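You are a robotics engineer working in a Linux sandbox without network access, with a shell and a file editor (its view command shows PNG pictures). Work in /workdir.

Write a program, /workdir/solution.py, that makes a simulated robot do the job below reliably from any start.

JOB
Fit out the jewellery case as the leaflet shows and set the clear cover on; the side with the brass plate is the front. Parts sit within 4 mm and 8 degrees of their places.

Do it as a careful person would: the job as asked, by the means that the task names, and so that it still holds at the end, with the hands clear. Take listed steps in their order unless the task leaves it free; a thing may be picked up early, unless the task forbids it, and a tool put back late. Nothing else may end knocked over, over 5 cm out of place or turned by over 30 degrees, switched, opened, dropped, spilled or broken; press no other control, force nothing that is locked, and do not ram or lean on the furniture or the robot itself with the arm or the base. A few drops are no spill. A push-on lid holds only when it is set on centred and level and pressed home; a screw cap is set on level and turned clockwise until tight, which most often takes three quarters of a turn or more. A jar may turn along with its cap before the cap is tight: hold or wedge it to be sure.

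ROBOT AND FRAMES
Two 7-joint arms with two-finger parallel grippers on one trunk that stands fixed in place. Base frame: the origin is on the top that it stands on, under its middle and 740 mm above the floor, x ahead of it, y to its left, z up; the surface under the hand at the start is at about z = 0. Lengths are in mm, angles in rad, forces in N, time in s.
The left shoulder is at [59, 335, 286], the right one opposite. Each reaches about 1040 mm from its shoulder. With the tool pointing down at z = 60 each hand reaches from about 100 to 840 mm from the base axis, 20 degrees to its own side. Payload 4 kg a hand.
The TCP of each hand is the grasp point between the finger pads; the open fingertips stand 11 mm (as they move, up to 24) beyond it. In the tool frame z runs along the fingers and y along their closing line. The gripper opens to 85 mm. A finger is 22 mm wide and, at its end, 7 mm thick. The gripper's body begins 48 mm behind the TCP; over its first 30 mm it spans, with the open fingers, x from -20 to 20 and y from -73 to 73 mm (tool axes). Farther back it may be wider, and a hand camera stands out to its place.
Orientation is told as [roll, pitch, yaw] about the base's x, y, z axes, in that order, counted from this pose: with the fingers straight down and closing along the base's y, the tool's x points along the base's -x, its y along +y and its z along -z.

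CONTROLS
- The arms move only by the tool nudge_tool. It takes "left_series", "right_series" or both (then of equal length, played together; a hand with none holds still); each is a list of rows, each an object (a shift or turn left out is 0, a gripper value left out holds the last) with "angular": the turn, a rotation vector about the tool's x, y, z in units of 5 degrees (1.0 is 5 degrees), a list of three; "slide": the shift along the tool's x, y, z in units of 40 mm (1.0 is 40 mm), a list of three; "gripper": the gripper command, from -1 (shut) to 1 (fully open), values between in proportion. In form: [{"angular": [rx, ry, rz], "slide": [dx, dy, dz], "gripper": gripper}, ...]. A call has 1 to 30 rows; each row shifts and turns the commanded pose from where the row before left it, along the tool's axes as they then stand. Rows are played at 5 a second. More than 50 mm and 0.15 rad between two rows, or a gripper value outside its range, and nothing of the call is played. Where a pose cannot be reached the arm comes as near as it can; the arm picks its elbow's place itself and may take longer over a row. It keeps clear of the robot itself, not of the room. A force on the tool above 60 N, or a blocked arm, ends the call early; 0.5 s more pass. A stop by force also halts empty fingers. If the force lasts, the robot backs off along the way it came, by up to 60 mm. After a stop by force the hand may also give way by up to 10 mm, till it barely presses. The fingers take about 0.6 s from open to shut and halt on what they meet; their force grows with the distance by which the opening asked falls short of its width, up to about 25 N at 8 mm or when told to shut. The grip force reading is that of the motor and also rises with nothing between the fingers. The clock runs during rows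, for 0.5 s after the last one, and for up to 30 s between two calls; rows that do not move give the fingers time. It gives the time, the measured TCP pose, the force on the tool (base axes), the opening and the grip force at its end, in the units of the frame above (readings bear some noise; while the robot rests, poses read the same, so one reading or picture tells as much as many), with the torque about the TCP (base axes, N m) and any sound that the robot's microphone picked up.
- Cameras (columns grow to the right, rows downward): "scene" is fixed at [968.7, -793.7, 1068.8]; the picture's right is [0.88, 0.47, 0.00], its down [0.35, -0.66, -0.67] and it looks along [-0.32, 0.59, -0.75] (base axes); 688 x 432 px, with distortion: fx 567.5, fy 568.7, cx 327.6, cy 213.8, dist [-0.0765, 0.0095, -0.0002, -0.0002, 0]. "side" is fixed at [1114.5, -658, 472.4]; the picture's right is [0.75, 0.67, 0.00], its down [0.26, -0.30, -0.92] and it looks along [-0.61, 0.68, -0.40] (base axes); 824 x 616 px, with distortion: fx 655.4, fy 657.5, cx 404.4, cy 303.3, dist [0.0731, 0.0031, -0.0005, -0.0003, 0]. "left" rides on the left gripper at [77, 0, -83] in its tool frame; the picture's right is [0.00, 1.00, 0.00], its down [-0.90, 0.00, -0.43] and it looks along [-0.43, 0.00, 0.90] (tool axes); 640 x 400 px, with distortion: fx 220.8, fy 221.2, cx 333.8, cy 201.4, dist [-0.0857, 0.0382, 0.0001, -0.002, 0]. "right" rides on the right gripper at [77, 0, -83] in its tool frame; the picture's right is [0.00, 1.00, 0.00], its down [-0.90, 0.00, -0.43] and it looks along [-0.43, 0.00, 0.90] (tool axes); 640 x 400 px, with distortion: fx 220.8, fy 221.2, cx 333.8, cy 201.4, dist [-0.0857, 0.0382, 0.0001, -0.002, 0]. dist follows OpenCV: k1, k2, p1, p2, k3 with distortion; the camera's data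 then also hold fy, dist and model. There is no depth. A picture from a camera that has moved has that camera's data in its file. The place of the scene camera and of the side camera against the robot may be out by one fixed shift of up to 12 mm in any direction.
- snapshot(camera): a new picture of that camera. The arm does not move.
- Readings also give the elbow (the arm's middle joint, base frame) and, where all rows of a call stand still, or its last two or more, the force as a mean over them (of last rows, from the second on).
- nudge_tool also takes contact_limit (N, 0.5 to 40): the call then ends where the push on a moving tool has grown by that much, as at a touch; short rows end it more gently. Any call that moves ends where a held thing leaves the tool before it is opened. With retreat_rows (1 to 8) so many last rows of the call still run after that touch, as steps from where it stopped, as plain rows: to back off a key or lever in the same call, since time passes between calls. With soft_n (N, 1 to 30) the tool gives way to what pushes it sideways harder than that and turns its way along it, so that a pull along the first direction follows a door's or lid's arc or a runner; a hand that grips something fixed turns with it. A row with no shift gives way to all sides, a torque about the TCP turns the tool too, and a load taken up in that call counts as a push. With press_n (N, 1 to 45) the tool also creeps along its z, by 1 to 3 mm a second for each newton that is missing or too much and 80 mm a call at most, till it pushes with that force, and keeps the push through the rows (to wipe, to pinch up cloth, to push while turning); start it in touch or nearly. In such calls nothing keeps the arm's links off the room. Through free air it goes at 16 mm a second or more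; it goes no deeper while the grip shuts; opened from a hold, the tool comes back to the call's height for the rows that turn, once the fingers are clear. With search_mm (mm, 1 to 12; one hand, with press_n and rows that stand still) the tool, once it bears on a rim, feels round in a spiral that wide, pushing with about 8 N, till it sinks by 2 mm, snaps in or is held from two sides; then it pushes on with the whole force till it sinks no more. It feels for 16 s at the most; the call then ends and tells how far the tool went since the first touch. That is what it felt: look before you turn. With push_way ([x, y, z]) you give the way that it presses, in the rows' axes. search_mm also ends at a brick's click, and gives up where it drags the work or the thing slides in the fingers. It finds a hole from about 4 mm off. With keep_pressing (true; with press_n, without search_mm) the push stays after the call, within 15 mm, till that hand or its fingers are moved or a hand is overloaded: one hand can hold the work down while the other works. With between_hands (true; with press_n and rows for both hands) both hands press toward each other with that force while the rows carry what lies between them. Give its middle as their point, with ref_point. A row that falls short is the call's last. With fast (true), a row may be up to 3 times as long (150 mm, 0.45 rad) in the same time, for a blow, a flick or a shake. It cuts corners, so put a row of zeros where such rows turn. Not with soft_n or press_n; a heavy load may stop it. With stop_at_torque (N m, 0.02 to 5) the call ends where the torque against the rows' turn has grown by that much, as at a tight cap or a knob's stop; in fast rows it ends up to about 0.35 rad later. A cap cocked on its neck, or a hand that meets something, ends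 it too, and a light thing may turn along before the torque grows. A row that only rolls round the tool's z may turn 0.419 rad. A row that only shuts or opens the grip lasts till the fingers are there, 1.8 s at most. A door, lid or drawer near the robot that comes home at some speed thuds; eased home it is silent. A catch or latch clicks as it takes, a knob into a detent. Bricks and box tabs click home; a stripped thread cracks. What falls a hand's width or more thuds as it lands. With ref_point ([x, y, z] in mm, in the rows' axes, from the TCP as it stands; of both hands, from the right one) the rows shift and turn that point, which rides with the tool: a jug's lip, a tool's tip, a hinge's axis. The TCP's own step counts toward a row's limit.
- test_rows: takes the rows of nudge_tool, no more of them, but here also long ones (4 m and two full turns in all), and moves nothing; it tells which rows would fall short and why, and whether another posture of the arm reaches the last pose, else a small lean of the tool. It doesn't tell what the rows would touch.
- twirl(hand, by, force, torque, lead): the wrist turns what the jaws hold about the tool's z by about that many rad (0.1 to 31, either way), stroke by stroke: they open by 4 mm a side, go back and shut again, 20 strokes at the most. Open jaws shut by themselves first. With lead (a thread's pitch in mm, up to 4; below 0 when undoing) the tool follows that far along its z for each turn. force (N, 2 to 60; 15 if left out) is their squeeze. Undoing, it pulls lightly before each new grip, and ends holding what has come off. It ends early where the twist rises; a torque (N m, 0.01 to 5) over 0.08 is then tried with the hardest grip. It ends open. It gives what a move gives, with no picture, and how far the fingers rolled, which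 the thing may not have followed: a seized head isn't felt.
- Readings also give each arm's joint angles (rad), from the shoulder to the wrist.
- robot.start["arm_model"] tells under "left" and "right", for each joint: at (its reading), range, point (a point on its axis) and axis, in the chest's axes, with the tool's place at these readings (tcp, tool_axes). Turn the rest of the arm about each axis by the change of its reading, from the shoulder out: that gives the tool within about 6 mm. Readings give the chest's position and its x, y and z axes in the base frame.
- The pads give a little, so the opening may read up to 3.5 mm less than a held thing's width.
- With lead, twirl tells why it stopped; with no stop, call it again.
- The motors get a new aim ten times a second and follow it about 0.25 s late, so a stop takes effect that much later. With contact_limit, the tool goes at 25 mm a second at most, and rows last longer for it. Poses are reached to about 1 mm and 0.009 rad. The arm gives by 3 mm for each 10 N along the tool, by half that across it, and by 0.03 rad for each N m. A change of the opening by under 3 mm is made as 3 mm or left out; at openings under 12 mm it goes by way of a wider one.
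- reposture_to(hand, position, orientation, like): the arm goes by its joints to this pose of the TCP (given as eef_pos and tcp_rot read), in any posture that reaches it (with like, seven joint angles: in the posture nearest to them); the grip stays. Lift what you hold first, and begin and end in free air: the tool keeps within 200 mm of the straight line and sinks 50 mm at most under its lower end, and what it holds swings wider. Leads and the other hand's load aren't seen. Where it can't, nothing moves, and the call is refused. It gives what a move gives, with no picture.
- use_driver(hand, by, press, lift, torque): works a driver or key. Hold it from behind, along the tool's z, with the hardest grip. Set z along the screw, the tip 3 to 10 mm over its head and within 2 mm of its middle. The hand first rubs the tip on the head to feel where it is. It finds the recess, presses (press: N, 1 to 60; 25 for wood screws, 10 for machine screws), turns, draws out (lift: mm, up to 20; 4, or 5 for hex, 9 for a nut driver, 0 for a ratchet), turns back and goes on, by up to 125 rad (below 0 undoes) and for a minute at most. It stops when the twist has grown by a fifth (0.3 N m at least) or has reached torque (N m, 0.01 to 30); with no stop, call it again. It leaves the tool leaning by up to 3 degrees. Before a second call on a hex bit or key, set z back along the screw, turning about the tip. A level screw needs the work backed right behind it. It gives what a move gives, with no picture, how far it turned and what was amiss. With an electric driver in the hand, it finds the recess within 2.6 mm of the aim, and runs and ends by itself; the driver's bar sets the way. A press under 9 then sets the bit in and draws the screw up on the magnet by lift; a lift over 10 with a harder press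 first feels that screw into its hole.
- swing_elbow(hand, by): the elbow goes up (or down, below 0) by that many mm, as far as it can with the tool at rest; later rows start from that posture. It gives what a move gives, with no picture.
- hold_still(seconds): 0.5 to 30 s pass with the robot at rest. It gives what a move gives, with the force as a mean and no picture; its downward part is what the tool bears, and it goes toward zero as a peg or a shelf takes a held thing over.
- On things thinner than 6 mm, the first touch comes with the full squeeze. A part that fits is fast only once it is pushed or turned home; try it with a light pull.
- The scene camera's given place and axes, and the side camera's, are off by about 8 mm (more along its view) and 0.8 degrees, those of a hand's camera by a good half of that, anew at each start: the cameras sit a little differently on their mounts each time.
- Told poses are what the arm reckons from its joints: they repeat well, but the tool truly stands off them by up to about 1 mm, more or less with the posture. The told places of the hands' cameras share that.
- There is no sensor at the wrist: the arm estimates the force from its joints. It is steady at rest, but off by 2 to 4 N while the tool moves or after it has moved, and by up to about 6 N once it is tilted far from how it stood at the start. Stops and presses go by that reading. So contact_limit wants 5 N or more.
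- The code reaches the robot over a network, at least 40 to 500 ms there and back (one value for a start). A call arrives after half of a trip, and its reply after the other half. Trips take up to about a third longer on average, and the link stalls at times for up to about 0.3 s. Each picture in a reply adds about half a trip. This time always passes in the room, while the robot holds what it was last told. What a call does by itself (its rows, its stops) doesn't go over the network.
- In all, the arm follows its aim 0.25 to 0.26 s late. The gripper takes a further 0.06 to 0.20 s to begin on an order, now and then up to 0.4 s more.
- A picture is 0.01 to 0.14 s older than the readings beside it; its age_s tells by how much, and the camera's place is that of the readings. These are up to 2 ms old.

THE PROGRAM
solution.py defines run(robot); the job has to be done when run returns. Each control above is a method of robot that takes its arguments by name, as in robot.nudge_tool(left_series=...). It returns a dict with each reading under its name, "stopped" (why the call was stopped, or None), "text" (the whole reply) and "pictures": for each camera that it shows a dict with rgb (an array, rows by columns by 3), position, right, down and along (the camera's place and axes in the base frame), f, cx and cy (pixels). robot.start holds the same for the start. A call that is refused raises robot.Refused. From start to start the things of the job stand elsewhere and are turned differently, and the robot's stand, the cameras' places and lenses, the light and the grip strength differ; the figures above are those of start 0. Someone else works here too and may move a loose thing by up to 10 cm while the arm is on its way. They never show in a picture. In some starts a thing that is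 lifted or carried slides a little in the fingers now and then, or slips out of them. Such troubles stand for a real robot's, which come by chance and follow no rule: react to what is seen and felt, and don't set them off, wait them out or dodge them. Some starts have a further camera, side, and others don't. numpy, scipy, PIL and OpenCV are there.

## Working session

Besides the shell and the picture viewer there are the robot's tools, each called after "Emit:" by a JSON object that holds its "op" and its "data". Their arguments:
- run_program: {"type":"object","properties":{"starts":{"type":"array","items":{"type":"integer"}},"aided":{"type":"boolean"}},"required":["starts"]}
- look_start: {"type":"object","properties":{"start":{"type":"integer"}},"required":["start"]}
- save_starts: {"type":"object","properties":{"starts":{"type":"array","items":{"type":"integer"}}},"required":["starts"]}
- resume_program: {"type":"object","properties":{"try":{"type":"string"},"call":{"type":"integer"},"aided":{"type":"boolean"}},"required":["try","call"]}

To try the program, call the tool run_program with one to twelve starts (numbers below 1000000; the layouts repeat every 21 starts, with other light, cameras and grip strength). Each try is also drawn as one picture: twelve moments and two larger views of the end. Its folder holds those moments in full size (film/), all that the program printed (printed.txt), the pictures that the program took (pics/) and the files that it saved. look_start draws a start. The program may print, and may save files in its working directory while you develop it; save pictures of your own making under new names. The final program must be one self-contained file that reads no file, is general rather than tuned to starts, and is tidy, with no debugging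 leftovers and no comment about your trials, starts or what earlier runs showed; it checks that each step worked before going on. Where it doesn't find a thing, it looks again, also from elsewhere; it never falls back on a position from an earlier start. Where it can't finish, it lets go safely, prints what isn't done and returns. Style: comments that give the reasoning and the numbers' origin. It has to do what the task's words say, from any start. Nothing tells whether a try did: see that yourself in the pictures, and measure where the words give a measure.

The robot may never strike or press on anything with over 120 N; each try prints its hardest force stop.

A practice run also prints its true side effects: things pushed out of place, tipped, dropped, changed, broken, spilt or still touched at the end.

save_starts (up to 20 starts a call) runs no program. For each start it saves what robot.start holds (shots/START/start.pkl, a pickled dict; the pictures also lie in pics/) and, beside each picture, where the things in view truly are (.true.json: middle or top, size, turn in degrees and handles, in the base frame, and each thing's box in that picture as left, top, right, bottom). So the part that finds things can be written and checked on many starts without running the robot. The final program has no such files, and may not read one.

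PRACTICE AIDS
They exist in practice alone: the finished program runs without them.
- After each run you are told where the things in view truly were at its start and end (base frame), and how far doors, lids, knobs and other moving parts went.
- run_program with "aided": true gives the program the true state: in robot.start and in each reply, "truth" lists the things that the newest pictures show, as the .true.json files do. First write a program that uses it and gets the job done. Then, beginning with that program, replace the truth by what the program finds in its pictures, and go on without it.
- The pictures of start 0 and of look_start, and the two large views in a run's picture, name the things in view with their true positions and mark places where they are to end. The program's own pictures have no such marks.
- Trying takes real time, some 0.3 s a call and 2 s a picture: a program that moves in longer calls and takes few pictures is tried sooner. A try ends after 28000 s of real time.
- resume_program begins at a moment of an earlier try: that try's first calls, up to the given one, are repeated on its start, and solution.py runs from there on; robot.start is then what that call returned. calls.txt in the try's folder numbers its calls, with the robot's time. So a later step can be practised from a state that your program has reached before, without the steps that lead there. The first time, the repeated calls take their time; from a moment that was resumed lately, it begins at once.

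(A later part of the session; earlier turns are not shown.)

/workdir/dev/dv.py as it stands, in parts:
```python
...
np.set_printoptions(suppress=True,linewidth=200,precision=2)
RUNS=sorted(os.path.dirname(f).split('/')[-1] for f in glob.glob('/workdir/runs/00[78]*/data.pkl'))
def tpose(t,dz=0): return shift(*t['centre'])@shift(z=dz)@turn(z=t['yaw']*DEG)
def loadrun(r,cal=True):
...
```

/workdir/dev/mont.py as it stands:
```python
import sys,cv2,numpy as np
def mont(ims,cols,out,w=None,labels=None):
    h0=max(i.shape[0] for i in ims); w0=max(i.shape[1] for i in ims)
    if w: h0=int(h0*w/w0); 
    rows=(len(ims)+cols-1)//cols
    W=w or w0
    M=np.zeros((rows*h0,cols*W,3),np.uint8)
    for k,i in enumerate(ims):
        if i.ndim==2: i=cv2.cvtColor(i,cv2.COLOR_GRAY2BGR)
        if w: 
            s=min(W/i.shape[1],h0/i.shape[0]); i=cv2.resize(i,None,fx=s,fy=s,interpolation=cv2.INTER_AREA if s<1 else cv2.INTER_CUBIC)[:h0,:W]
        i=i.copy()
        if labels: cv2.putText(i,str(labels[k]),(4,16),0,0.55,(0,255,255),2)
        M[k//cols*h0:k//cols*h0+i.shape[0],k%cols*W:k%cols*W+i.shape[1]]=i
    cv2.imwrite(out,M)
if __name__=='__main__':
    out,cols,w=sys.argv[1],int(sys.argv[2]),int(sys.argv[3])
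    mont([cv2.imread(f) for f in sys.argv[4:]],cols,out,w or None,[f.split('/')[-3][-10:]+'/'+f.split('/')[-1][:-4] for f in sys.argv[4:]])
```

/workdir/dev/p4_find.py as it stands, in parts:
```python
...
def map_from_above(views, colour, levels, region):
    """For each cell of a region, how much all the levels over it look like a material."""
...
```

Emit:
{"op": "run_program", "data": {"starts": [1,3,6,7,10,12,13,15,18,19], "aided": true}}

```text
start 1: the program ran to its end; ended at 82 s after 44 calls; force stops 0; side effects: none; picture: runs/009_start1/film.png
truly, at the start (base frame, mm): jewellery case middle [593.0, 181.0, 19.0], turned -14.0 degrees; long divider middle [445.0, 465.0, 18.0], turned 90.0 degrees; short divider middle [595.0, 380.0, 18.0], turned 180.0 degrees; short divider middle [595.0, 430.0, 18.0], turned 180.0 degrees; short divider middle [595.0, 480.0, 18.0], turned 180.0 degrees; ring roll middle [660.0, -178.0, 25.0], turned 90.0 degrees; ring roll middle [660.0, -116.0, 25.0], turned 180.0 degrees; ring roll middle [660.0, -54.0, 25.0], turned 90.0 degrees; ring roll middle [660.0, 8.0, 25.0], turned 180.0 degrees; watch pillow middle [711.0, 578.0, 23.0], turned -20.0 degrees; watch pillow middle [639.0, 535.0, 25.0], turned 2.0 degrees; ring cone middle [595.0, -85.0, 30.0], turned 180.0 degrees; case cover middle [482.0, -85.0, 47.0], turned 90.0 degrees; divider rack middle [550.0, 465.0, 8.0], turned 90.0 degrees; blue jeans middle [369.0, 714.0, 40.0], its own corners (two of the hem, then the upper outer ends) [[500.0, 738.0, 45.0], [394.0, 814.0, 29.0], [290.0, 814.0, 6.0], [343.0, 716.0, 10.0]], the middle of its top edge [285.0, 729.0, 5.0], 22% lying open; purple t-shirt middle [375.0, -344.0, 40.0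], its own corners (two of the hem, then the upper outer ends) [[379.0, -264.0, 6.0], [398.0, -339.0, 5.0], [277.0, -360.0, 5.0], [448.0, -284.0, 7.0]], the middle of its top edge [323.0, -434.0, 5.0], 17% lying open
truly, at the end (base frame, mm): jewellery case middle [593.0, 181.0, 19.0], turned -14.0 degrees; long divider middle [445.0, 465.0, 18.0], turned 90.0 degrees; short divider middle [595.0, 380.0, 18.0], turned 180.0 degrees; short divider middle [595.0, 430.0, 18.0], turned 180.0 degrees; short divider middle [595.0, 480.0, 18.0], turned 180.0 degrees; ring roll middle [660.0, -178.0, 25.0], turned 90.0 degrees; ring roll middle [660.0, -116.0, 25.0], turned 180.0 degrees; ring roll middle [660.0, -54.0, 25.0], turned 90.0 degrees; ring roll middle [660.0, 8.0, 25.0], turned 180.0 degrees; watch pillow middle [711.0, 578.0, 23.0], turned -20.0 degrees; watch pillow middle [639.0, 535.0, 25.0], turned 2.0 degrees; ring cone middle [595.0, -85.0, 30.0], turned 180.0 degrees; case cover middle [482.0, -85.0, 47.0], turned 90.0 degrees; blue jeans middle [369.0, 714.0, 40.0], its own corners (two of the hem, then the upper outer ends) [[500.0, 738.0, 45.0], [394.0, 814.0, 29.0], [290.0, 814.0, 6.0], [343.0, 716.0, 10.0]], the middle of its top edge [285.0, 729.0, 5.0], 22% lying open; purple t-shirt middle [375.0, -344.0, 40.0], its own corners (two of the hem, then the upper outer ends) [[379.0, -264.0, 6.0], [398.0, -339.0, 5.0], [277.0, -360.0, 5.0], [448.0, -284.0, 7.0]], the middle of its top edge [323.0, -434.0, 5.0], 17% lying open; orders basket middle [365.0, 715.0, 43.0], turned 180.0 degrees

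start 3: the program ran to its end; ended at 82 s after 40 calls; force stops 0; side effects: none; picture: runs/009_start3/film.png
truly, at the start (base frame, mm): jewellery case middle [544.0, 178.0, 19.0], turned -84.0 degrees; long divider middle [445.0, 465.0, 18.0], turned 90.0 degrees; short divider middle [595.0, 380.0, 18.0], turned 180.0 degrees; short divider middle [595.0, 430.0, 18.0], turned 180.0 degrees; short divider middle [595.0, 480.0, 18.0], turned 180.0 degrees; ring roll middle [605.0, -183.0, 25.0], turned -82.0 degrees; ring roll middle [734.0, -128.0, 15.0], turned 72.0 degrees; ring roll middle [681.0, -48.0, 25.0], turned -97.0 degrees; ring roll middle [678.0, 24.0, 25.0], turned -75.0 degrees; watch pillow middle [630.0, 533.0, 25.0], turned -56.0 degrees; watch pillow middle [550.0, 550.0, 25.0], turned 90.0 degrees; ring cone middle [595.0, -85.0, 30.0], turned 180.0 degrees; case cover middle [482.0, -85.0, 47.0], turned 90.0 degrees; cover board middle [550.0, -85.0, 3.0], turned 90.0 degrees; divider rack middle [550.0, 465.0, 8.0], turned 90.0 degrees; case leaflet middle [284.0, 238.0, 133.0], turned 91.0 degrees
truly, at the end (base frame, mm): jewellery case middle [544.0, 178.0, 19.0], turned -84.0 degrees; long divider middle [445.0, 465.0, 18.0], turned 90.0 degrees; short divider middle [595.0, 380.0, 18.0], turned 180.0 degrees; short divider middle [595.0, 430.0, 18.0], turned 180.0 degrees; short divider middle [595.0, 480.0, 18.0], turned 180.0 degrees; ring roll middle [605.0, -183.0, 25.0], turned -82.0 degrees; ring roll middle [734.0, -128.0, 15.0], turned 72.0 degrees; ring roll middle [681.0, -48.0, 25.0], turned -97.0 degrees; ring roll middle [678.0, 24.0, 25.0], turned -75.0 degrees; watch pillow middle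 [630.0, 533.0, 25.0], turned -56.0 degrees; watch pillow middle [550.0, 550.0, 25.0], turned 90.0 degrees; ring cone middle [595.0, -85.0, 30.0], turned 180.0 degrees; case cover middle [482.0, -85.0, 47.0], turned 90.0 degrees; blue jeans middle [369.0, 714.0, 40.0], its own corners (two of the hem, then the upper outer ends) [[500.0, 738.0, 45.0], [394.0, 814.0, 29.0], [290.0, 814.0, 6.0], [343.0, 716.0, 10.0]], the middle of its top edge [285.0, 729.0, 5.0], 22% lying open; purple t-shirt middle [375.0, -344.0, 40.0], its own corners (two of the hem, then the upper outer ends) [[379.0, -264.0, 6.0], [398.0, -339.0, 5.0], [277.0, -360.0, 5.0], [448.0, -284.0, 7.0]], the middle of its top edge [323.0, -434.0, 5.0], 17% lying open; orders basket middle [365.0, 715.0, 43.0], turned 180.0 degrees
truly, parts that move: pink card box right front ear turns from 90 (shut) to 0 (open) degrees: -0 at the start, -0 to -0 on the way, -0 at the end

start 6: the program ran to its end; ended at 70 s after 40 calls; force stops 0; side effects: none; picture: runs/009_start6/film.png
truly, at the start (base frame, mm): jewellery case middle [510.0, -65.0, 19.0], turned 87.0 degrees; long divider middle [395.0, 215.0, 18.0], turned 90.0 degrees; short divider middle [545.0, 130.0, 18.0], turned 180.0 degrees; short divider middle [545.0, 180.0, 18.0], turned 180.0 degrees; short divider middle [545.0, 230.0, 18.0], turned 180.0 degrees; ring roll middle [562.0, -427.0, 25.0], turned 88.0 degrees; ring roll middle [610.0, -366.0, 25.0], turned 180.0 degrees; ring roll middle [646.0, -197.0, 22.0], turned -94.0 degrees; ring roll middle [539.0, -229.0, 25.0], turned 89.0 degrees; watch pillow middle [660.0, 350.0, 22.0], turned 83.0 degrees; watch pillow middle [575.0, 297.0, 25.0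], turned -114.0 degrees; ring cone middle [545.0, -335.0, 30.0], turned 180.0 degrees; case cover middle [432.0, -335.0, 47.0], turned 90.0 degrees; divider rack middle [500.0, 215.0, 8.0], turned 90.0 degrees; case leaflet middle [220.0, -39.0, 133.0], turned 89.0 degrees; cover board middle [500.0, -335.0, 3.0], turned 90.0 degrees
truly, at the end (base frame, mm): jewellery case middle [510.0, -65.0, 19.0], turned 87.0 degrees; long divider middle [395.0, 215.0, 18.0], turned 90.0 degrees; short divider middle [545.0, 130.0, 18.0], turned 180.0 degrees; short divider middle [545.0, 180.0, 18.0], turned 180.0 degrees; short divider middle [545.0, 230.0, 18.0], turned 180.0 degrees; ring roll middle [562.0, -427.0, 25.0], turned 88.0 degrees; ring roll middle [610.0, -366.0, 25.0], turned 180.0 degrees; ring roll middle [646.0, -197.0, 22.0], turned -94.0 degrees; ring roll middle [539.0, -229.0, 25.0], turned 89.0 degrees; watch pillow middle [660.0, 350.0, 22.0], turned 83.0 degrees; watch pillow middle [575.0, 297.0, 25.0], turned -114.0 degrees; ring cone middle [545.0, -335.0, 30.0], turned 180.0 degrees; case cover middle [432.0, -335.0, 47.0], turned 90.0 degrees; purple t-shirt middle [325.0, -594.0, 40.0], its own corners (two of the hem, then the upper outer ends) [[329.0, -514.0, 6.0], [348.0, -589.0, 5.0], [226.0, -610.0, 5.0], [398.0, -534.0, 7.0]], the middle of its top edge [273.0, -684.0, 5.0], 17% lying open; blue jeans middle [319.0, 464.0, 40.0], its own corners (two of the hem, then the upper outer ends) [[450.0, 488.0, 45.0], [344.0, 564.0, 29.0], [240.0, 564.0, 6.0], [293.0, 466.0, 10.0]], the middle of its top edge [235.0, 479.0, 5.0], 22% lying open; returns basket middle [315.0, -585.0, 43.0], turned 180.0 degrees

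start 7: the program ran to its end; ended at 78 s after 40 calls; force stops 0; side effects: none; picture: runs/009_start7/film.png
truly, at the start (base frame, mm): jewellery case middle [583.0, 185.0, 19.0], turned -89.0 degrees; long divider middle [445.0, 465.0, 18.0], turned 90.0 degrees; short divider middle [595.0, 380.0, 18.0], turned 180.0 degrees; short divider middle [595.0, 430.0, 18.0], turned 180.0 degrees; short divider middle [595.0, 480.0, 18.0], turned 180.0 degrees; ring roll middle [606.0, -180.0, 25.0], turned 6.0 degrees; ring roll middle [743.0, -189.0, 15.0], turned -99.0 degrees; ring roll middle [593.0, 8.0, 25.0], turned 87.0 degrees; ring roll middle [675.0, -35.0, 25.0], turned 106.0 degrees; watch pillow middle [683.0, 562.0, 25.0], turned 100.0 degrees; watch pillow middle [550.0, 550.0, 25.0], turned 90.0 degrees; ring cone middle [595.0, -85.0, 30.0], turned 180.0 degrees; case cover middle [482.0, -85.0, 47.0], turned 90.0 degrees; divider rack middle [550.0, 465.0, 8.0], turned 90.0 degrees; case leaflet middle [286.0, 221.0, 133.0], turned 90.0 degrees; cover board middle [550.0, -85.0, 3.0], turned 90.0 degrees
truly, at the end (base frame, mm): jewellery case middle [583.0, 185.0, 19.0], turned -89.0 degrees; long divider middle [445.0, 465.0, 18.0], turned 90.0 degrees; short divider middle [595.0, 380.0, 18.0], turned 180.0 degrees; short divider middle [595.0, 430.0, 18.0], turned 180.0 degrees; short divider middle [595.0, 480.0, 18.0], turned 180.0 degrees; ring roll middle [606.0, -180.0, 25.0], turned 6.0 degrees; ring roll middle [743.0, -189.0, 15.0], turned -99.0 degrees; ring roll middle [593.0, 8.0, 25.0], turned 87.0 degrees; ring roll middle [675.0, -35.0, 25.0], turned 106.0 degrees; watch pillow middle [683.0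, 562.0, 25.0], turned 100.0 degrees; watch pillow middle [550.0, 550.0, 25.0], turned 90.0 degrees; ring cone middle [595.0, -85.0, 30.0], turned 180.0 degrees; case cover middle [482.0, -85.0, 47.0], turned 90.0 degrees; blue jeans middle [369.0, 714.0, 40.0], its own corners (two of the hem, then the upper outer ends) [[500.0, 738.0, 45.0], [394.0, 814.0, 29.0], [290.0, 814.0, 6.0], [343.0, 716.0, 10.0]], the middle of its top edge [285.0, 729.0, 5.0], 22% lying open; purple t-shirt middle [375.0, -344.0, 40.0], its own corners (two of the hem, then the upper outer ends) [[379.0, -264.0, 6.0], [398.0, -339.0, 5.0], [277.0, -360.0, 5.0], [448.0, -284.0, 7.0]], the middle of its top edge [323.0, -434.0, 5.0], 17% lying open; orders basket middle [365.0, 715.0, 43.0], turned 180.0 degrees

start 10: the program ran to its end; ended at 73 s after 44 calls; force stops 0; side effects: none; picture: runs/009_start10/film.png
truly, at the start (base frame, mm): jewellery case middle [606.0, 155.0, 19.0], turned 173.0 degrees; long divider middle [445.0, 465.0, 18.0], turned 90.0 degrees; short divider middle [595.0, 380.0, 18.0], turned 180.0 degrees; short divider middle [595.0, 430.0, 18.0], turned 180.0 degrees; short divider middle [595.0, 480.0, 18.0], turned 180.0 degrees; ring roll middle [660.0, -178.0, 25.0], turned 90.0 degrees; ring roll middle [660.0, -116.0, 25.0], turned 180.0 degrees; ring roll middle [660.0, -54.0, 25.0], turned 90.0 degrees; ring roll middle [660.0, 8.0, 25.0], turned 180.0 degrees; watch pillow middle [707.0, 587.0, 24.0], turned 129.0 degrees; watch pillow middle [550.0, 550.0, 25.0], turned 90.0 degrees; ring cone middle [595.0, -85.0, 30.0], turned 180.0 degrees; case cover middle [482.0, -85.0, 47.0], turned 90.0 degrees; divider rack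 middle [550.0, 465.0, 8.0], turned 90.0 degrees; case leaflet middle [269.0, 258.0, 133.0], turned 86.0 degrees; purple t-shirt middle [375.0, -344.0, 40.0], its own corners (two of the hem, then the upper outer ends) [[379.0, -264.0, 6.0], [398.0, -339.0, 5.0], [277.0, -360.0, 5.0], [448.0, -284.0, 7.0]], the middle of its top edge [323.0, -434.0, 5.0], 17% lying open
truly, at the end (base frame, mm): jewellery case middle [606.0, 155.0, 19.0], turned 173.0 degrees; long divider middle [445.0, 465.0, 18.0], turned 90.0 degrees; short divider middle [595.0, 380.0, 18.0], turned 180.0 degrees; short divider middle [595.0, 430.0, 18.0], turned 180.0 degrees; short divider middle [595.0, 480.0, 18.0], turned 180.0 degrees; ring roll middle [660.0, -178.0, 25.0], turned 90.0 degrees; ring roll middle [660.0, -116.0, 25.0], turned 180.0 degrees; ring roll middle [660.0, -54.0, 25.0], turned 90.0 degrees; ring roll middle [660.0, 8.0, 25.0], turned 180.0 degrees; watch pillow middle [707.0, 587.0, 24.0], turned 129.0 degrees; watch pillow middle [550.0, 550.0, 25.0], turned 90.0 degrees; ring cone middle [595.0, -85.0, 30.0], turned 180.0 degrees; case cover middle [482.0, -85.0, 47.0], turned 90.0 degrees; blue jeans middle [369.0, 714.0, 40.0], its own corners (two of the hem, then the upper outer ends) [[500.0, 738.0, 45.0], [394.0, 814.0, 29.0], [290.0, 814.0, 6.0], [343.0, 716.0, 10.0]], the middle of its top edge [285.0, 729.0, 5.0], 22% lying open; purple t-shirt middle [375.0, -344.0, 40.0], its own corners (two of the hem, then the upper outer ends) [[379.0, -264.0, 6.0], [398.0, -339.0, 5.0], [277.0, -360.0, 5.0], [448.0, -284.0, 7.0]], the middle of its top edge [323.0, -434.0, 5.0], 17% lying open; orders basket middle [365.0, 715.0, 43.0], turned 180.0 degrees

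start 12: the program ran to its end; ended at 87 s after 44 calls; force stops 0; side effects: none; picture: runs/009_start12/film.png
truly, at the start (base frame, mm): jewellery case middle [533.0, 205.0, 19.0], turned 13.0 degrees; long divider middle [443.0, 456.0, 18.0], turned 90.0 degrees; short divider middle [593.0, 371.0, 18.0], turned 180.0 degrees; short divider middle [593.0, 421.0, 18.0], turned 180.0 degrees; short divider middle [593.0, 471.0, 18.0], turned 180.0 degrees; ring roll middle [660.0, -178.0, 25.0], turned 90.0 degrees; ring roll middle [660.0, -116.0, 25.0], turned 180.0 degrees; ring roll middle [599.0, 15.0, 25.0], turned 132.0 degrees; ring roll middle [742.0, 13.0, 15.0], turned -90.0 degrees; watch pillow middle [693.0, 548.0, 25.0], turned -156.0 degrees; watch pillow middle [561.0, 553.0, 25.0], turned -124.0 degrees; ring cone middle [595.0, -85.0, 30.0], turned 180.0 degrees; case cover middle [482.0, -85.0, 47.0], turned 90.0 degrees; divider rack middle [548.0, 456.0, 8.0], turned 90.0 degrees; case leaflet middle [272.0, 217.0, 133.0], turned 91.0 degrees; cover board middle [550.0, -85.0, 3.0], turned 90.0 degrees
truly, at the end (base frame, mm): jewellery case middle [533.0, 205.0, 19.0], turned 13.0 degrees; long divider middle [443.0, 456.0, 18.0], turned 90.0 degrees; short divider middle [593.0, 371.0, 18.0], turned 180.0 degrees; short divider middle [593.0, 421.0, 18.0], turned 180.0 degrees; short divider middle [593.0, 471.0, 18.0], turned 180.0 degrees; ring roll middle [660.0, -178.0, 25.0], turned 90.0 degrees; ring roll middle [660.0, -116.0, 25.0], turned 180.0 degrees; ring roll middle [599.0, 15.0, 25.0], turned 132.0 degrees; ring roll middle [742.0, 13.0, 15.0], turned -90.0 degrees; watch pillow middle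 [693.0, 548.0, 25.0], turned -156.0 degrees; watch pillow middle [561.0, 553.0, 25.0], turned -124.0 degrees; ring cone middle [595.0, -85.0, 30.0], turned 180.0 degrees; case cover middle [482.0, -85.0, 47.0], turned 90.0 degrees; blue jeans middle [369.0, 714.0, 40.0], its own corners (two of the hem, then the upper outer ends) [[500.0, 738.0, 45.0], [394.0, 814.0, 29.0], [290.0, 814.0, 6.0], [343.0, 716.0, 10.0]], the middle of its top edge [285.0, 729.0, 5.0], 22% lying open; orders basket middle [365.0, 715.0, 43.0], turned 180.0 degrees; purple t-shirt middle [375.0, -344.0, 40.0], its own corners (two of the hem, then the upper outer ends) [[379.0, -264.0, 6.0], [398.0, -339.0, 5.0], [277.0, -360.0, 5.0], [448.0, -284.0, 7.0]], the middle of its top edge [323.0, -434.0, 5.0], 17% lying open

start 13: the program ran to its end; ended at 80 s after 43 calls; force stops 0; side effects: none; picture: runs/009_start13/film.png
truly, at the start (base frame, mm): jewellery case middle [543.0, 196.0, 19.0], turned 87.0 degrees; long divider middle [445.0, 465.0, 18.0], turned 90.0 degrees; short divider middle [595.0, 380.0, 18.0], turned 180.0 degrees; short divider middle [595.0, 430.0, 18.0], turned 180.0 degrees; short divider middle [595.0, 480.0, 18.0], turned 180.0 degrees; ring roll middle [698.0, -126.0, 25.0], turned 108.0 degrees; ring roll middle [607.0, -204.0, 25.0], turned 108.0 degrees; ring roll middle [660.0, -54.0, 25.0], turned 90.0 degrees; ring roll middle [620.0, 18.0, 25.0], turned 50.0 degrees; watch pillow middle [655.0, 569.0, 25.0], turned -79.0 degrees; watch pillow middle [571.0, 533.0, 25.0], turned 47.0 degrees; ring cone middle [601.0, -130.0, 30.0], turned 11.0 degrees; case cover middle [482.0, -85.0, 47.0], turned 90.0 degrees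; case leaflet middle [272.0, 231.0, 133.0], turned 94.0 degrees; cover board middle [550.0, -85.0, 3.0], turned 90.0 degrees; purple t-shirt middle [375.0, -344.0, 40.0], its own corners (two of the hem, then the upper outer ends) [[379.0, -264.0, 6.0], [398.0, -339.0, 5.0], [277.0, -360.0, 5.0], [448.0, -284.0, 7.0]], the middle of its top edge [323.0, -434.0, 5.0], 17% lying open
truly, at the end (base frame, mm): jewellery case middle [543.0, 196.0, 19.0], turned 87.0 degrees; long divider middle [445.0, 465.0, 18.0], turned 90.0 degrees; short divider middle [595.0, 380.0, 18.0], turned 180.0 degrees; short divider middle [595.0, 430.0, 18.0], turned 180.0 degrees; short divider middle [595.0, 480.0, 18.0], turned 180.0 degrees; ring roll middle [698.0, -126.0, 25.0], turned 108.0 degrees; ring roll middle [607.0, -204.0, 25.0], turned 108.0 degrees; ring roll middle [660.0, -54.0, 25.0], turned 90.0 degrees; ring roll middle [620.0, 18.0, 25.0], turned 50.0 degrees; watch pillow middle [655.0, 569.0, 25.0], turned -79.0 degrees; watch pillow middle [571.0, 533.0, 25.0], turned 47.0 degrees; ring cone middle [601.0, -130.0, 30.0], turned 11.0 degrees; case cover middle [482.0, -85.0, 47.0], turned 90.0 degrees; blue jeans middle [369.0, 714.0, 40.0], its own corners (two of the hem, then the upper outer ends) [[500.0, 738.0, 45.0], [394.0, 814.0, 29.0], [290.0, 814.0, 6.0], [343.0, 716.0, 10.0]], the middle of its top edge [285.0, 729.0, 5.0], 22% lying open; purple t-shirt middle [375.0, -344.0, 40.0], its own corners (two of the hem, then the upper outer ends) [[379.0, -264.0, 6.0], [398.0, -339.0, 5.0], [277.0, -360.0, 5.0], [448.0, -284.0, 7.0]], the middle of its top edge [323.0, -434.0, 5.0], 17% lying open; orders basket middle [365.0, 715.0, 43.0], turned 180.0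 degrees

start 15: the program ran to its end; ended at 72 s after 44 calls; force stops 0; side effects: none; picture: runs/009_start15/film.png
truly, at the start (base frame, mm): jewellery case middle [585.0, 198.0, 19.0], turned 163.0 degrees; long divider middle [445.0, 465.0, 18.0], turned 90.0 degrees; short divider middle [595.0, 380.0, 18.0], turned 180.0 degrees; short divider middle [595.0, 430.0, 18.0], turned 180.0 degrees; short divider middle [595.0, 480.0, 18.0], turned 180.0 degrees; ring roll middle [611.0, -177.0, 25.0], turned -62.0 degrees; ring roll middle [660.0, -116.0, 25.0], turned 180.0 degrees; ring roll middle [660.0, -54.0, 25.0], turned 90.0 degrees; ring roll middle [661.0, 50.0, 23.0], turned -74.0 degrees; watch pillow middle [626.0, 540.0, 25.0], turned -124.0 degrees; watch pillow middle [519.0, 540.0, 25.0], turned 143.0 degrees; ring cone middle [679.0, -197.0, 30.0], turned -22.0 degrees; case cover middle [482.0, -85.0, 47.0], turned 90.0 degrees; divider rack middle [550.0, 465.0, 8.0], turned 90.0 degrees; case leaflet middle [275.0, 238.0, 133.0], turned 92.0 degrees; purple t-shirt middle [375.0, -344.0, 40.0], its own corners (two of the hem, then the upper outer ends) [[379.0, -264.0, 6.0], [398.0, -339.0, 5.0], [277.0, -360.0, 5.0], [448.0, -284.0, 7.0]], the middle of its top edge [323.0, -434.0, 5.0], 17% lying open
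truly, at the end (base frame, mm): jewellery case middle [585.0, 198.0, 19.0], turned 163.0 degrees; long divider middle [445.0, 465.0, 18.0], turned 90.0 degrees; short divider middle [595.0, 380.0, 18.0], turned 180.0 degrees; short divider middle [595.0, 430.0, 18.0], turned 180.0 degrees; short divider middle [595.0, 480.0, 18.0], turned 180.0 degrees; ring roll middle [611.0, -177.0, 25.0], turned -62.0 degrees; ring roll middle [660.0, -116.0, 25.0], turned 180.0 degrees; ring roll middle [660.0, -54.0, 25.0], turned 90.0 degrees; ring roll middle [661.0, 50.0, 23.0], turned -74.0 degrees; watch pillow middle [626.0, 540.0, 25.0], turned -124.0 degrees; watch pillow middle [519.0, 540.0, 25.0], turned 143.0 degrees; ring cone middle [679.0, -197.0, 30.0], turned -22.0 degrees; case cover middle [482.0, -85.0, 47.0], turned 90.0 degrees; blue jeans middle [369.0, 714.0, 40.0], its own corners (two of the hem, then the upper outer ends) [[500.0, 738.0, 45.0], [394.0, 814.0, 29.0], [290.0, 814.0, 6.0], [343.0, 716.0, 10.0]], the middle of its top edge [285.0, 729.0, 5.0], 22% lying open; purple t-shirt middle [375.0, -344.0, 40.0], its own corners (two of the hem, then the upper outer ends) [[379.0, -264.0, 6.0], [398.0, -339.0, 5.0], [277.0, -360.0, 5.0], [448.0, -284.0, 7.0]], the middle of its top edge [323.0, -434.0, 5.0], 17% lying open; orders basket middle [365.0, 715.0, 43.0], turned 180.0 degrees

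start 18: the program ran to its end; ended at 83 s after 41 calls; force stops 0; side effects: none; picture: runs/009_start18/film.png
truly, at the start (base frame, mm): jewellery case middle [472.0, -50.0, 19.0], turned 89.0 degrees; long divider middle [345.0, 215.0, 18.0], turned 90.0 degrees; short divider middle [495.0, 130.0, 18.0], turned 180.0 degrees; short divider middle [495.0, 180.0, 18.0], turned 180.0 degrees; short divider middle [495.0, 230.0, 18.0], turned 180.0 degrees; ring roll middle [587.0, -421.0, 25.0], turned 90.0 degrees; ring roll middle [525.0, -324.0, 25.0], turned 62.0 degrees; ring roll middle [586.0, -297.0, 25.0], turned 90.0 degrees; ring roll middle [540.0, -225.0, 25.0], turned -135.0 degrees; watch pillow middle [550.0, 300.0, 25.0], turned 90.0 degrees; watch pillow middle [402.0, 284.0, 25.0], turned -138.0 degrees; ring cone middle [526.0, -394.0, 30.0], turned 1.0 degrees; case cover middle [408.0, -329.0, 47.0], turned 90.0 degrees; cover board middle [476.0, -329.0, 3.0], turned 90.0 degrees; divider rack middle [450.0, 215.0, 8.0], turned 90.0 degrees; case leaflet middle [167.0, 13.0, 133.0], turned 89.0 degrees
truly, at the end (base frame, mm): jewellery case middle [472.0, -50.0, 19.0], turned 89.0 degrees; long divider middle [345.0, 215.0, 18.0], turned 90.0 degrees; short divider middle [495.0, 130.0, 18.0], turned 180.0 degrees; short divider middle [495.0, 180.0, 18.0], turned 180.0 degrees; short divider middle [495.0, 230.0, 18.0], turned 180.0 degrees; ring roll middle [587.0, -421.0, 25.0], turned 90.0 degrees; ring roll middle [525.0, -324.0, 25.0], turned 62.0 degrees; ring roll middle [586.0, -297.0, 25.0], turned 90.0 degrees; ring roll middle [540.0, -225.0, 25.0], turned -135.0 degrees; watch pillow middle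 [550.0, 300.0, 25.0], turned 90.0 degrees; watch pillow middle [402.0, 284.0, 25.0], turned -138.0 degrees; ring cone middle [526.0, -394.0, 30.0], turned 1.0 degrees; case cover middle [408.0, -329.0, 47.0], turned 90.0 degrees; purple t-shirt middle [275.0, -594.0, 40.0], its own corners (two of the hem, then the upper outer ends) [[279.0, -514.0, 6.0], [298.0, -589.0, 5.0], [176.0, -610.0, 5.0], [348.0, -534.0, 7.0]], the middle of its top edge [223.0, -684.0, 5.0], 17% lying open; blue jeans middle [269.0, 464.0, 40.0], its own corners (two of the hem, then the upper outer ends) [[400.0, 488.0, 45.0], [294.0, 564.0, 29.0], [190.0, 564.0, 6.0], [243.0, 466.0, 10.0]], the middle of its top edge [185.0, 479.0, 5.0], 22% lying open; returns basket middle [265.0, -585.0, 43.0], turned 180.0 degrees

start 19: the program ran to its end; ended at 81 s after 40 calls; force stops 0; side effects: none; picture: runs/009_start19/film.png
truly, at the start (base frame, mm): jewellery case middle [496.0, -9.0, 19.0], turned 85.0 degrees; long divider middle [445.0, 265.0, 18.0], turned 90.0 degrees; short divider middle [595.0, 180.0, 18.0], turned 180.0 degrees; short divider middle [595.0, 230.0, 18.0], turned 180.0 degrees; short divider middle [595.0, 280.0, 18.0], turned 180.0 degrees; ring roll middle [642.0, -394.0, 25.0], turned -167.0 degrees; ring roll middle [665.0, -302.0, 25.0], turned 98.0 degrees; ring roll middle [688.0, -237.0, 25.0], turned -53.0 degrees; ring roll middle [660.0, -147.0, 23.0], turned 46.0 degrees; watch pillow middle [650.0, 350.0, 25.0], turned 90.0 degrees; watch pillow middle [550.0, 350.0, 25.0], turned 90.0 degrees; ring cone middle [595.0, -285.0, 30.0], turned 180.0 degrees; case cover middle [482.0, -285.0, 47.0], turned 90.0 degrees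; case leaflet middle [272.0, -45.0, 133.0], turned 87.0 degrees; divider rack middle [550.0, 265.0, 8.0], turned 90.0 degrees; cover board middle [550.0, -285.0, 3.0], turned 90.0 degrees
truly, at the end (base frame, mm): jewellery case middle [496.0, -9.0, 19.0], turned 85.0 degrees; long divider middle [445.0, 265.0, 18.0], turned 90.0 degrees; short divider middle [595.0, 180.0, 18.0], turned 180.0 degrees; short divider middle [595.0, 230.0, 18.0], turned 180.0 degrees; short divider middle [595.0, 280.0, 18.0], turned 180.0 degrees; ring roll middle [642.0, -394.0, 25.0], turned -167.0 degrees; ring roll middle [665.0, -302.0, 25.0], turned 98.0 degrees; ring roll middle [688.0, -237.0, 25.0], turned -53.0 degrees; ring roll middle [660.0, -147.0, 23.0], turned 46.0 degrees; watch pillow middle [650.0, 350.0, 25.0], turned 90.0 degrees; watch pillow middle [550.0, 350.0, 25.0], turned 90.0 degrees; ring cone middle [595.0, -285.0, 30.0], turned 180.0 degrees; case cover middle [482.0, -285.0, 47.0], turned 90.0 degrees; purple t-shirt middle [375.0, -544.0, 40.0], its own corners (two of the hem, then the upper outer ends) [[379.0, -464.0, 6.0], [398.0, -539.0, 5.0], [277.0, -560.0, 5.0], [448.0, -483.0, 7.0]], the middle of its top edge [323.0, -634.0, 5.0], 17% lying open; blue jeans middle [369.0, 515.0, 40.0], its own corners (two of the hem, then the upper outer ends) [[500.0, 538.0, 45.0], [394.0, 614.0, 29.0], [290.0, 614.0, 6.0], [343.0, 516.0, 10.0]], the middle of its top edge [285.0, 529.0, 5.0], 22% lying open; returns basket middle [365.0, -535.0, 43.0], turned 180.0 degrees
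```

```bash
cd /workdir/dev && grep -h SWING ../runs/009*/log.txt | head; cut -c1-150 ../runs/009_start10/log.txt; sed -i "s#runs/00\[78\]\*/data.pkl#runs/009*/data.pkl#" dv.py && cat > t14.py <<'E'
from dv import *
ims=[]
for r in RUNS[:5]:
    V,eyes,tr=loadrun(r,False)
    x,y,m=map_from_above(V[:8],'white',(2,),(100,500,-560,720))
    ims.append((255*m.T[::-1,::-1]).astype(np.uint8))
    x,y,m=map_from_above(V[:8],'dark',(14,35),(300,800,-560,720))
    ims.append((255*m.T[::-1,::-1]).astype(np.uint8))
mont(ims,2,'../v/a.png')
E
python3 t14.py
```

```text
SWING {'hand': 'left', 'by': 70.91704137123077} [74.0, 389.2, 701.9]
SWING {'hand': 'left', 'by': 122.80508521766325} [129.0, 234.8, 690.0]
SWING {'hand': 'left', 'by': 65.48456856548236} [290.0, 204.1, 615.0]
SWING {'hand': 'right', 'by': 66.60373760444185} [157.0, -381.9, 691.9]
right [487.8, -538.7, 309.9] q [0.017, 0.463, 0.77, 1.358, -0.319, 1.442, -2.403] el [252.1, -334.1, 660.8] None
right [429.6, -38.9, 310.8] q [0.628, 0.396, -0.054, 1.347, 0.021, 1.4, -0.682] el [194.1, -239.1, 674.0] None
right [589.7, -40.4, 310.8] q [0.49, 0.768, -0.017, 0.702, 0.009, 1.676, -0.506] el [320.0, -197.0, 588.0] None
right [590.4, -308.8, 310.5] q [0.038, 0.543, 0.002, 1.11, -0.002, 1.489, -0.038] el [277.1, -327.1, 646.0] None
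right [430.2, -309.3, 310.4] q [0.037, 0.159, -0.017, 1.674, 0.002, 1.306, -0.058] el [126.9, -333.0, 701.1] None
right [399.7, -539.6, 319.6] q [-0.391, 0.22, 0.211, 1.569, -0.049, 1.36, 0.606] el [144.0, -370.7, 695.9] None
left [454.2, 442.3, 309.9] q [0.14, 0.265, 0.555, 1.573, -0.141, 1.344, -2.71] el [172.9, 320.0, 691.2] None
left [430.2, 179.3, 309.6] q [0.316, 0.229, -0.087, 1.588, 0.021, 1.323, -0.403] el [151.9, 306.1, 696.2] None
left [590.0, 181.0, 310.0] q [0.248, 0.599, -0.045, 1.018, 0.023, 1.525, -0.288] el [290.9, 277.1, 633.9] None
left [589.7, 451.3, 310.3] q [-0.229, 0.576, 0.002, 1.056, -0.002, 1.51, 0.229] el [282.0, 387.1, 639.1] None
left [429.3, 450.3, 310.0] q [-0.312, 0.199, 0.007, 1.625, -0.002, 1.314, 0.319] el [137.2, 361.1, 698.0] None
left [399.7, 540.6, 319.6] q [-0.489, 0.22, 0.091, 1.567, -0.023, 1.356, 0.583] el [138.9, 378.0, 696.1] None
left [606.5, 155.2, 309.4] q [0.25, 0.672, -0.136, 0.895, 0.084, 1.581, -0.04] el [315.0, 270.8, 615.9] None
left [606.5, 155.3, 119.3] q [0.04, 0.864, -0.538, 1.269, 0.445, 1.129, 1.63] el [378.1, 323.8, 561.8] None
left [591.9, 43.8, 119.2] q [0.314, 0.901, -0.389, 1.126, 0.33, 1.176, 0.995] el [374.0, 233.9, 549.2] None
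left [605.6, 155.2, 169.9] q [0.271, 0.738, -0.075, 1.222, 0.058, 1.185, -0.033] el [333.9, 260.1, 597.9] None
left [619.6, 268.2, 119.8] q [0.298, 0.78, 0.356, 1.347, -0.288, 1.065, -1.351] el [346.2, 248.1, 582.9] None
left [606.8, 155.9, 120.4] q [0.518, 0.808, 0.401, 1.299, -0.318, 1.096, -1.686] el [329.2, 184.0, 575.0] None
left [399.8, 541.0, 320.4] q [-0.81, 0.239, -0.319, 1.555, 0.072, 1.356, 0.489] el [123.0, 405.0, 695.1] None
right [527.5, 85.1, 310.1] q [0.67, 0.857, -0.202, 0.543, 0.154, 1.749, -0.044] el [312.0, -137.0, 563.0] None
right [576.2, 128.8, 120.2] q [0.756, 1.119, 0.126, 0.578, -0.113, 1.45, -1.873] el [339.9, -73.9, 469.3] None
right [553.9, 38.6, 120.4] q [0.693, 0.887, 0.119, 1.082, -0.101, 1.178, -1.761] el [314.9, -126.1, 551.1] None
right [568.5, 123.5, 169.7] q [0.668, 1.073, -0.237, 0.543, 0.204, 1.538, -0.056] el [353.0, -106.0, 487.9] None
right [530.9, 172.3, 121.0] q [0.735, 1.133, -0.328, 0.586, 0.297, 1.45, 0.536] el [346.1, -80.2, 467.0] None
right [576.1, 129.0, 120.1] q [0.609, 1.159, -0.494, 0.565, 0.449, 1.473, 1.789] el [379.0, -115.0, 456.9] None
right [399.7, -539.0, 320.1] q [-0.473, 0.22, 0.108, 1.566, -0.028, 1.36, 0.585] el [140.0, -377.1, 695.9] None
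```

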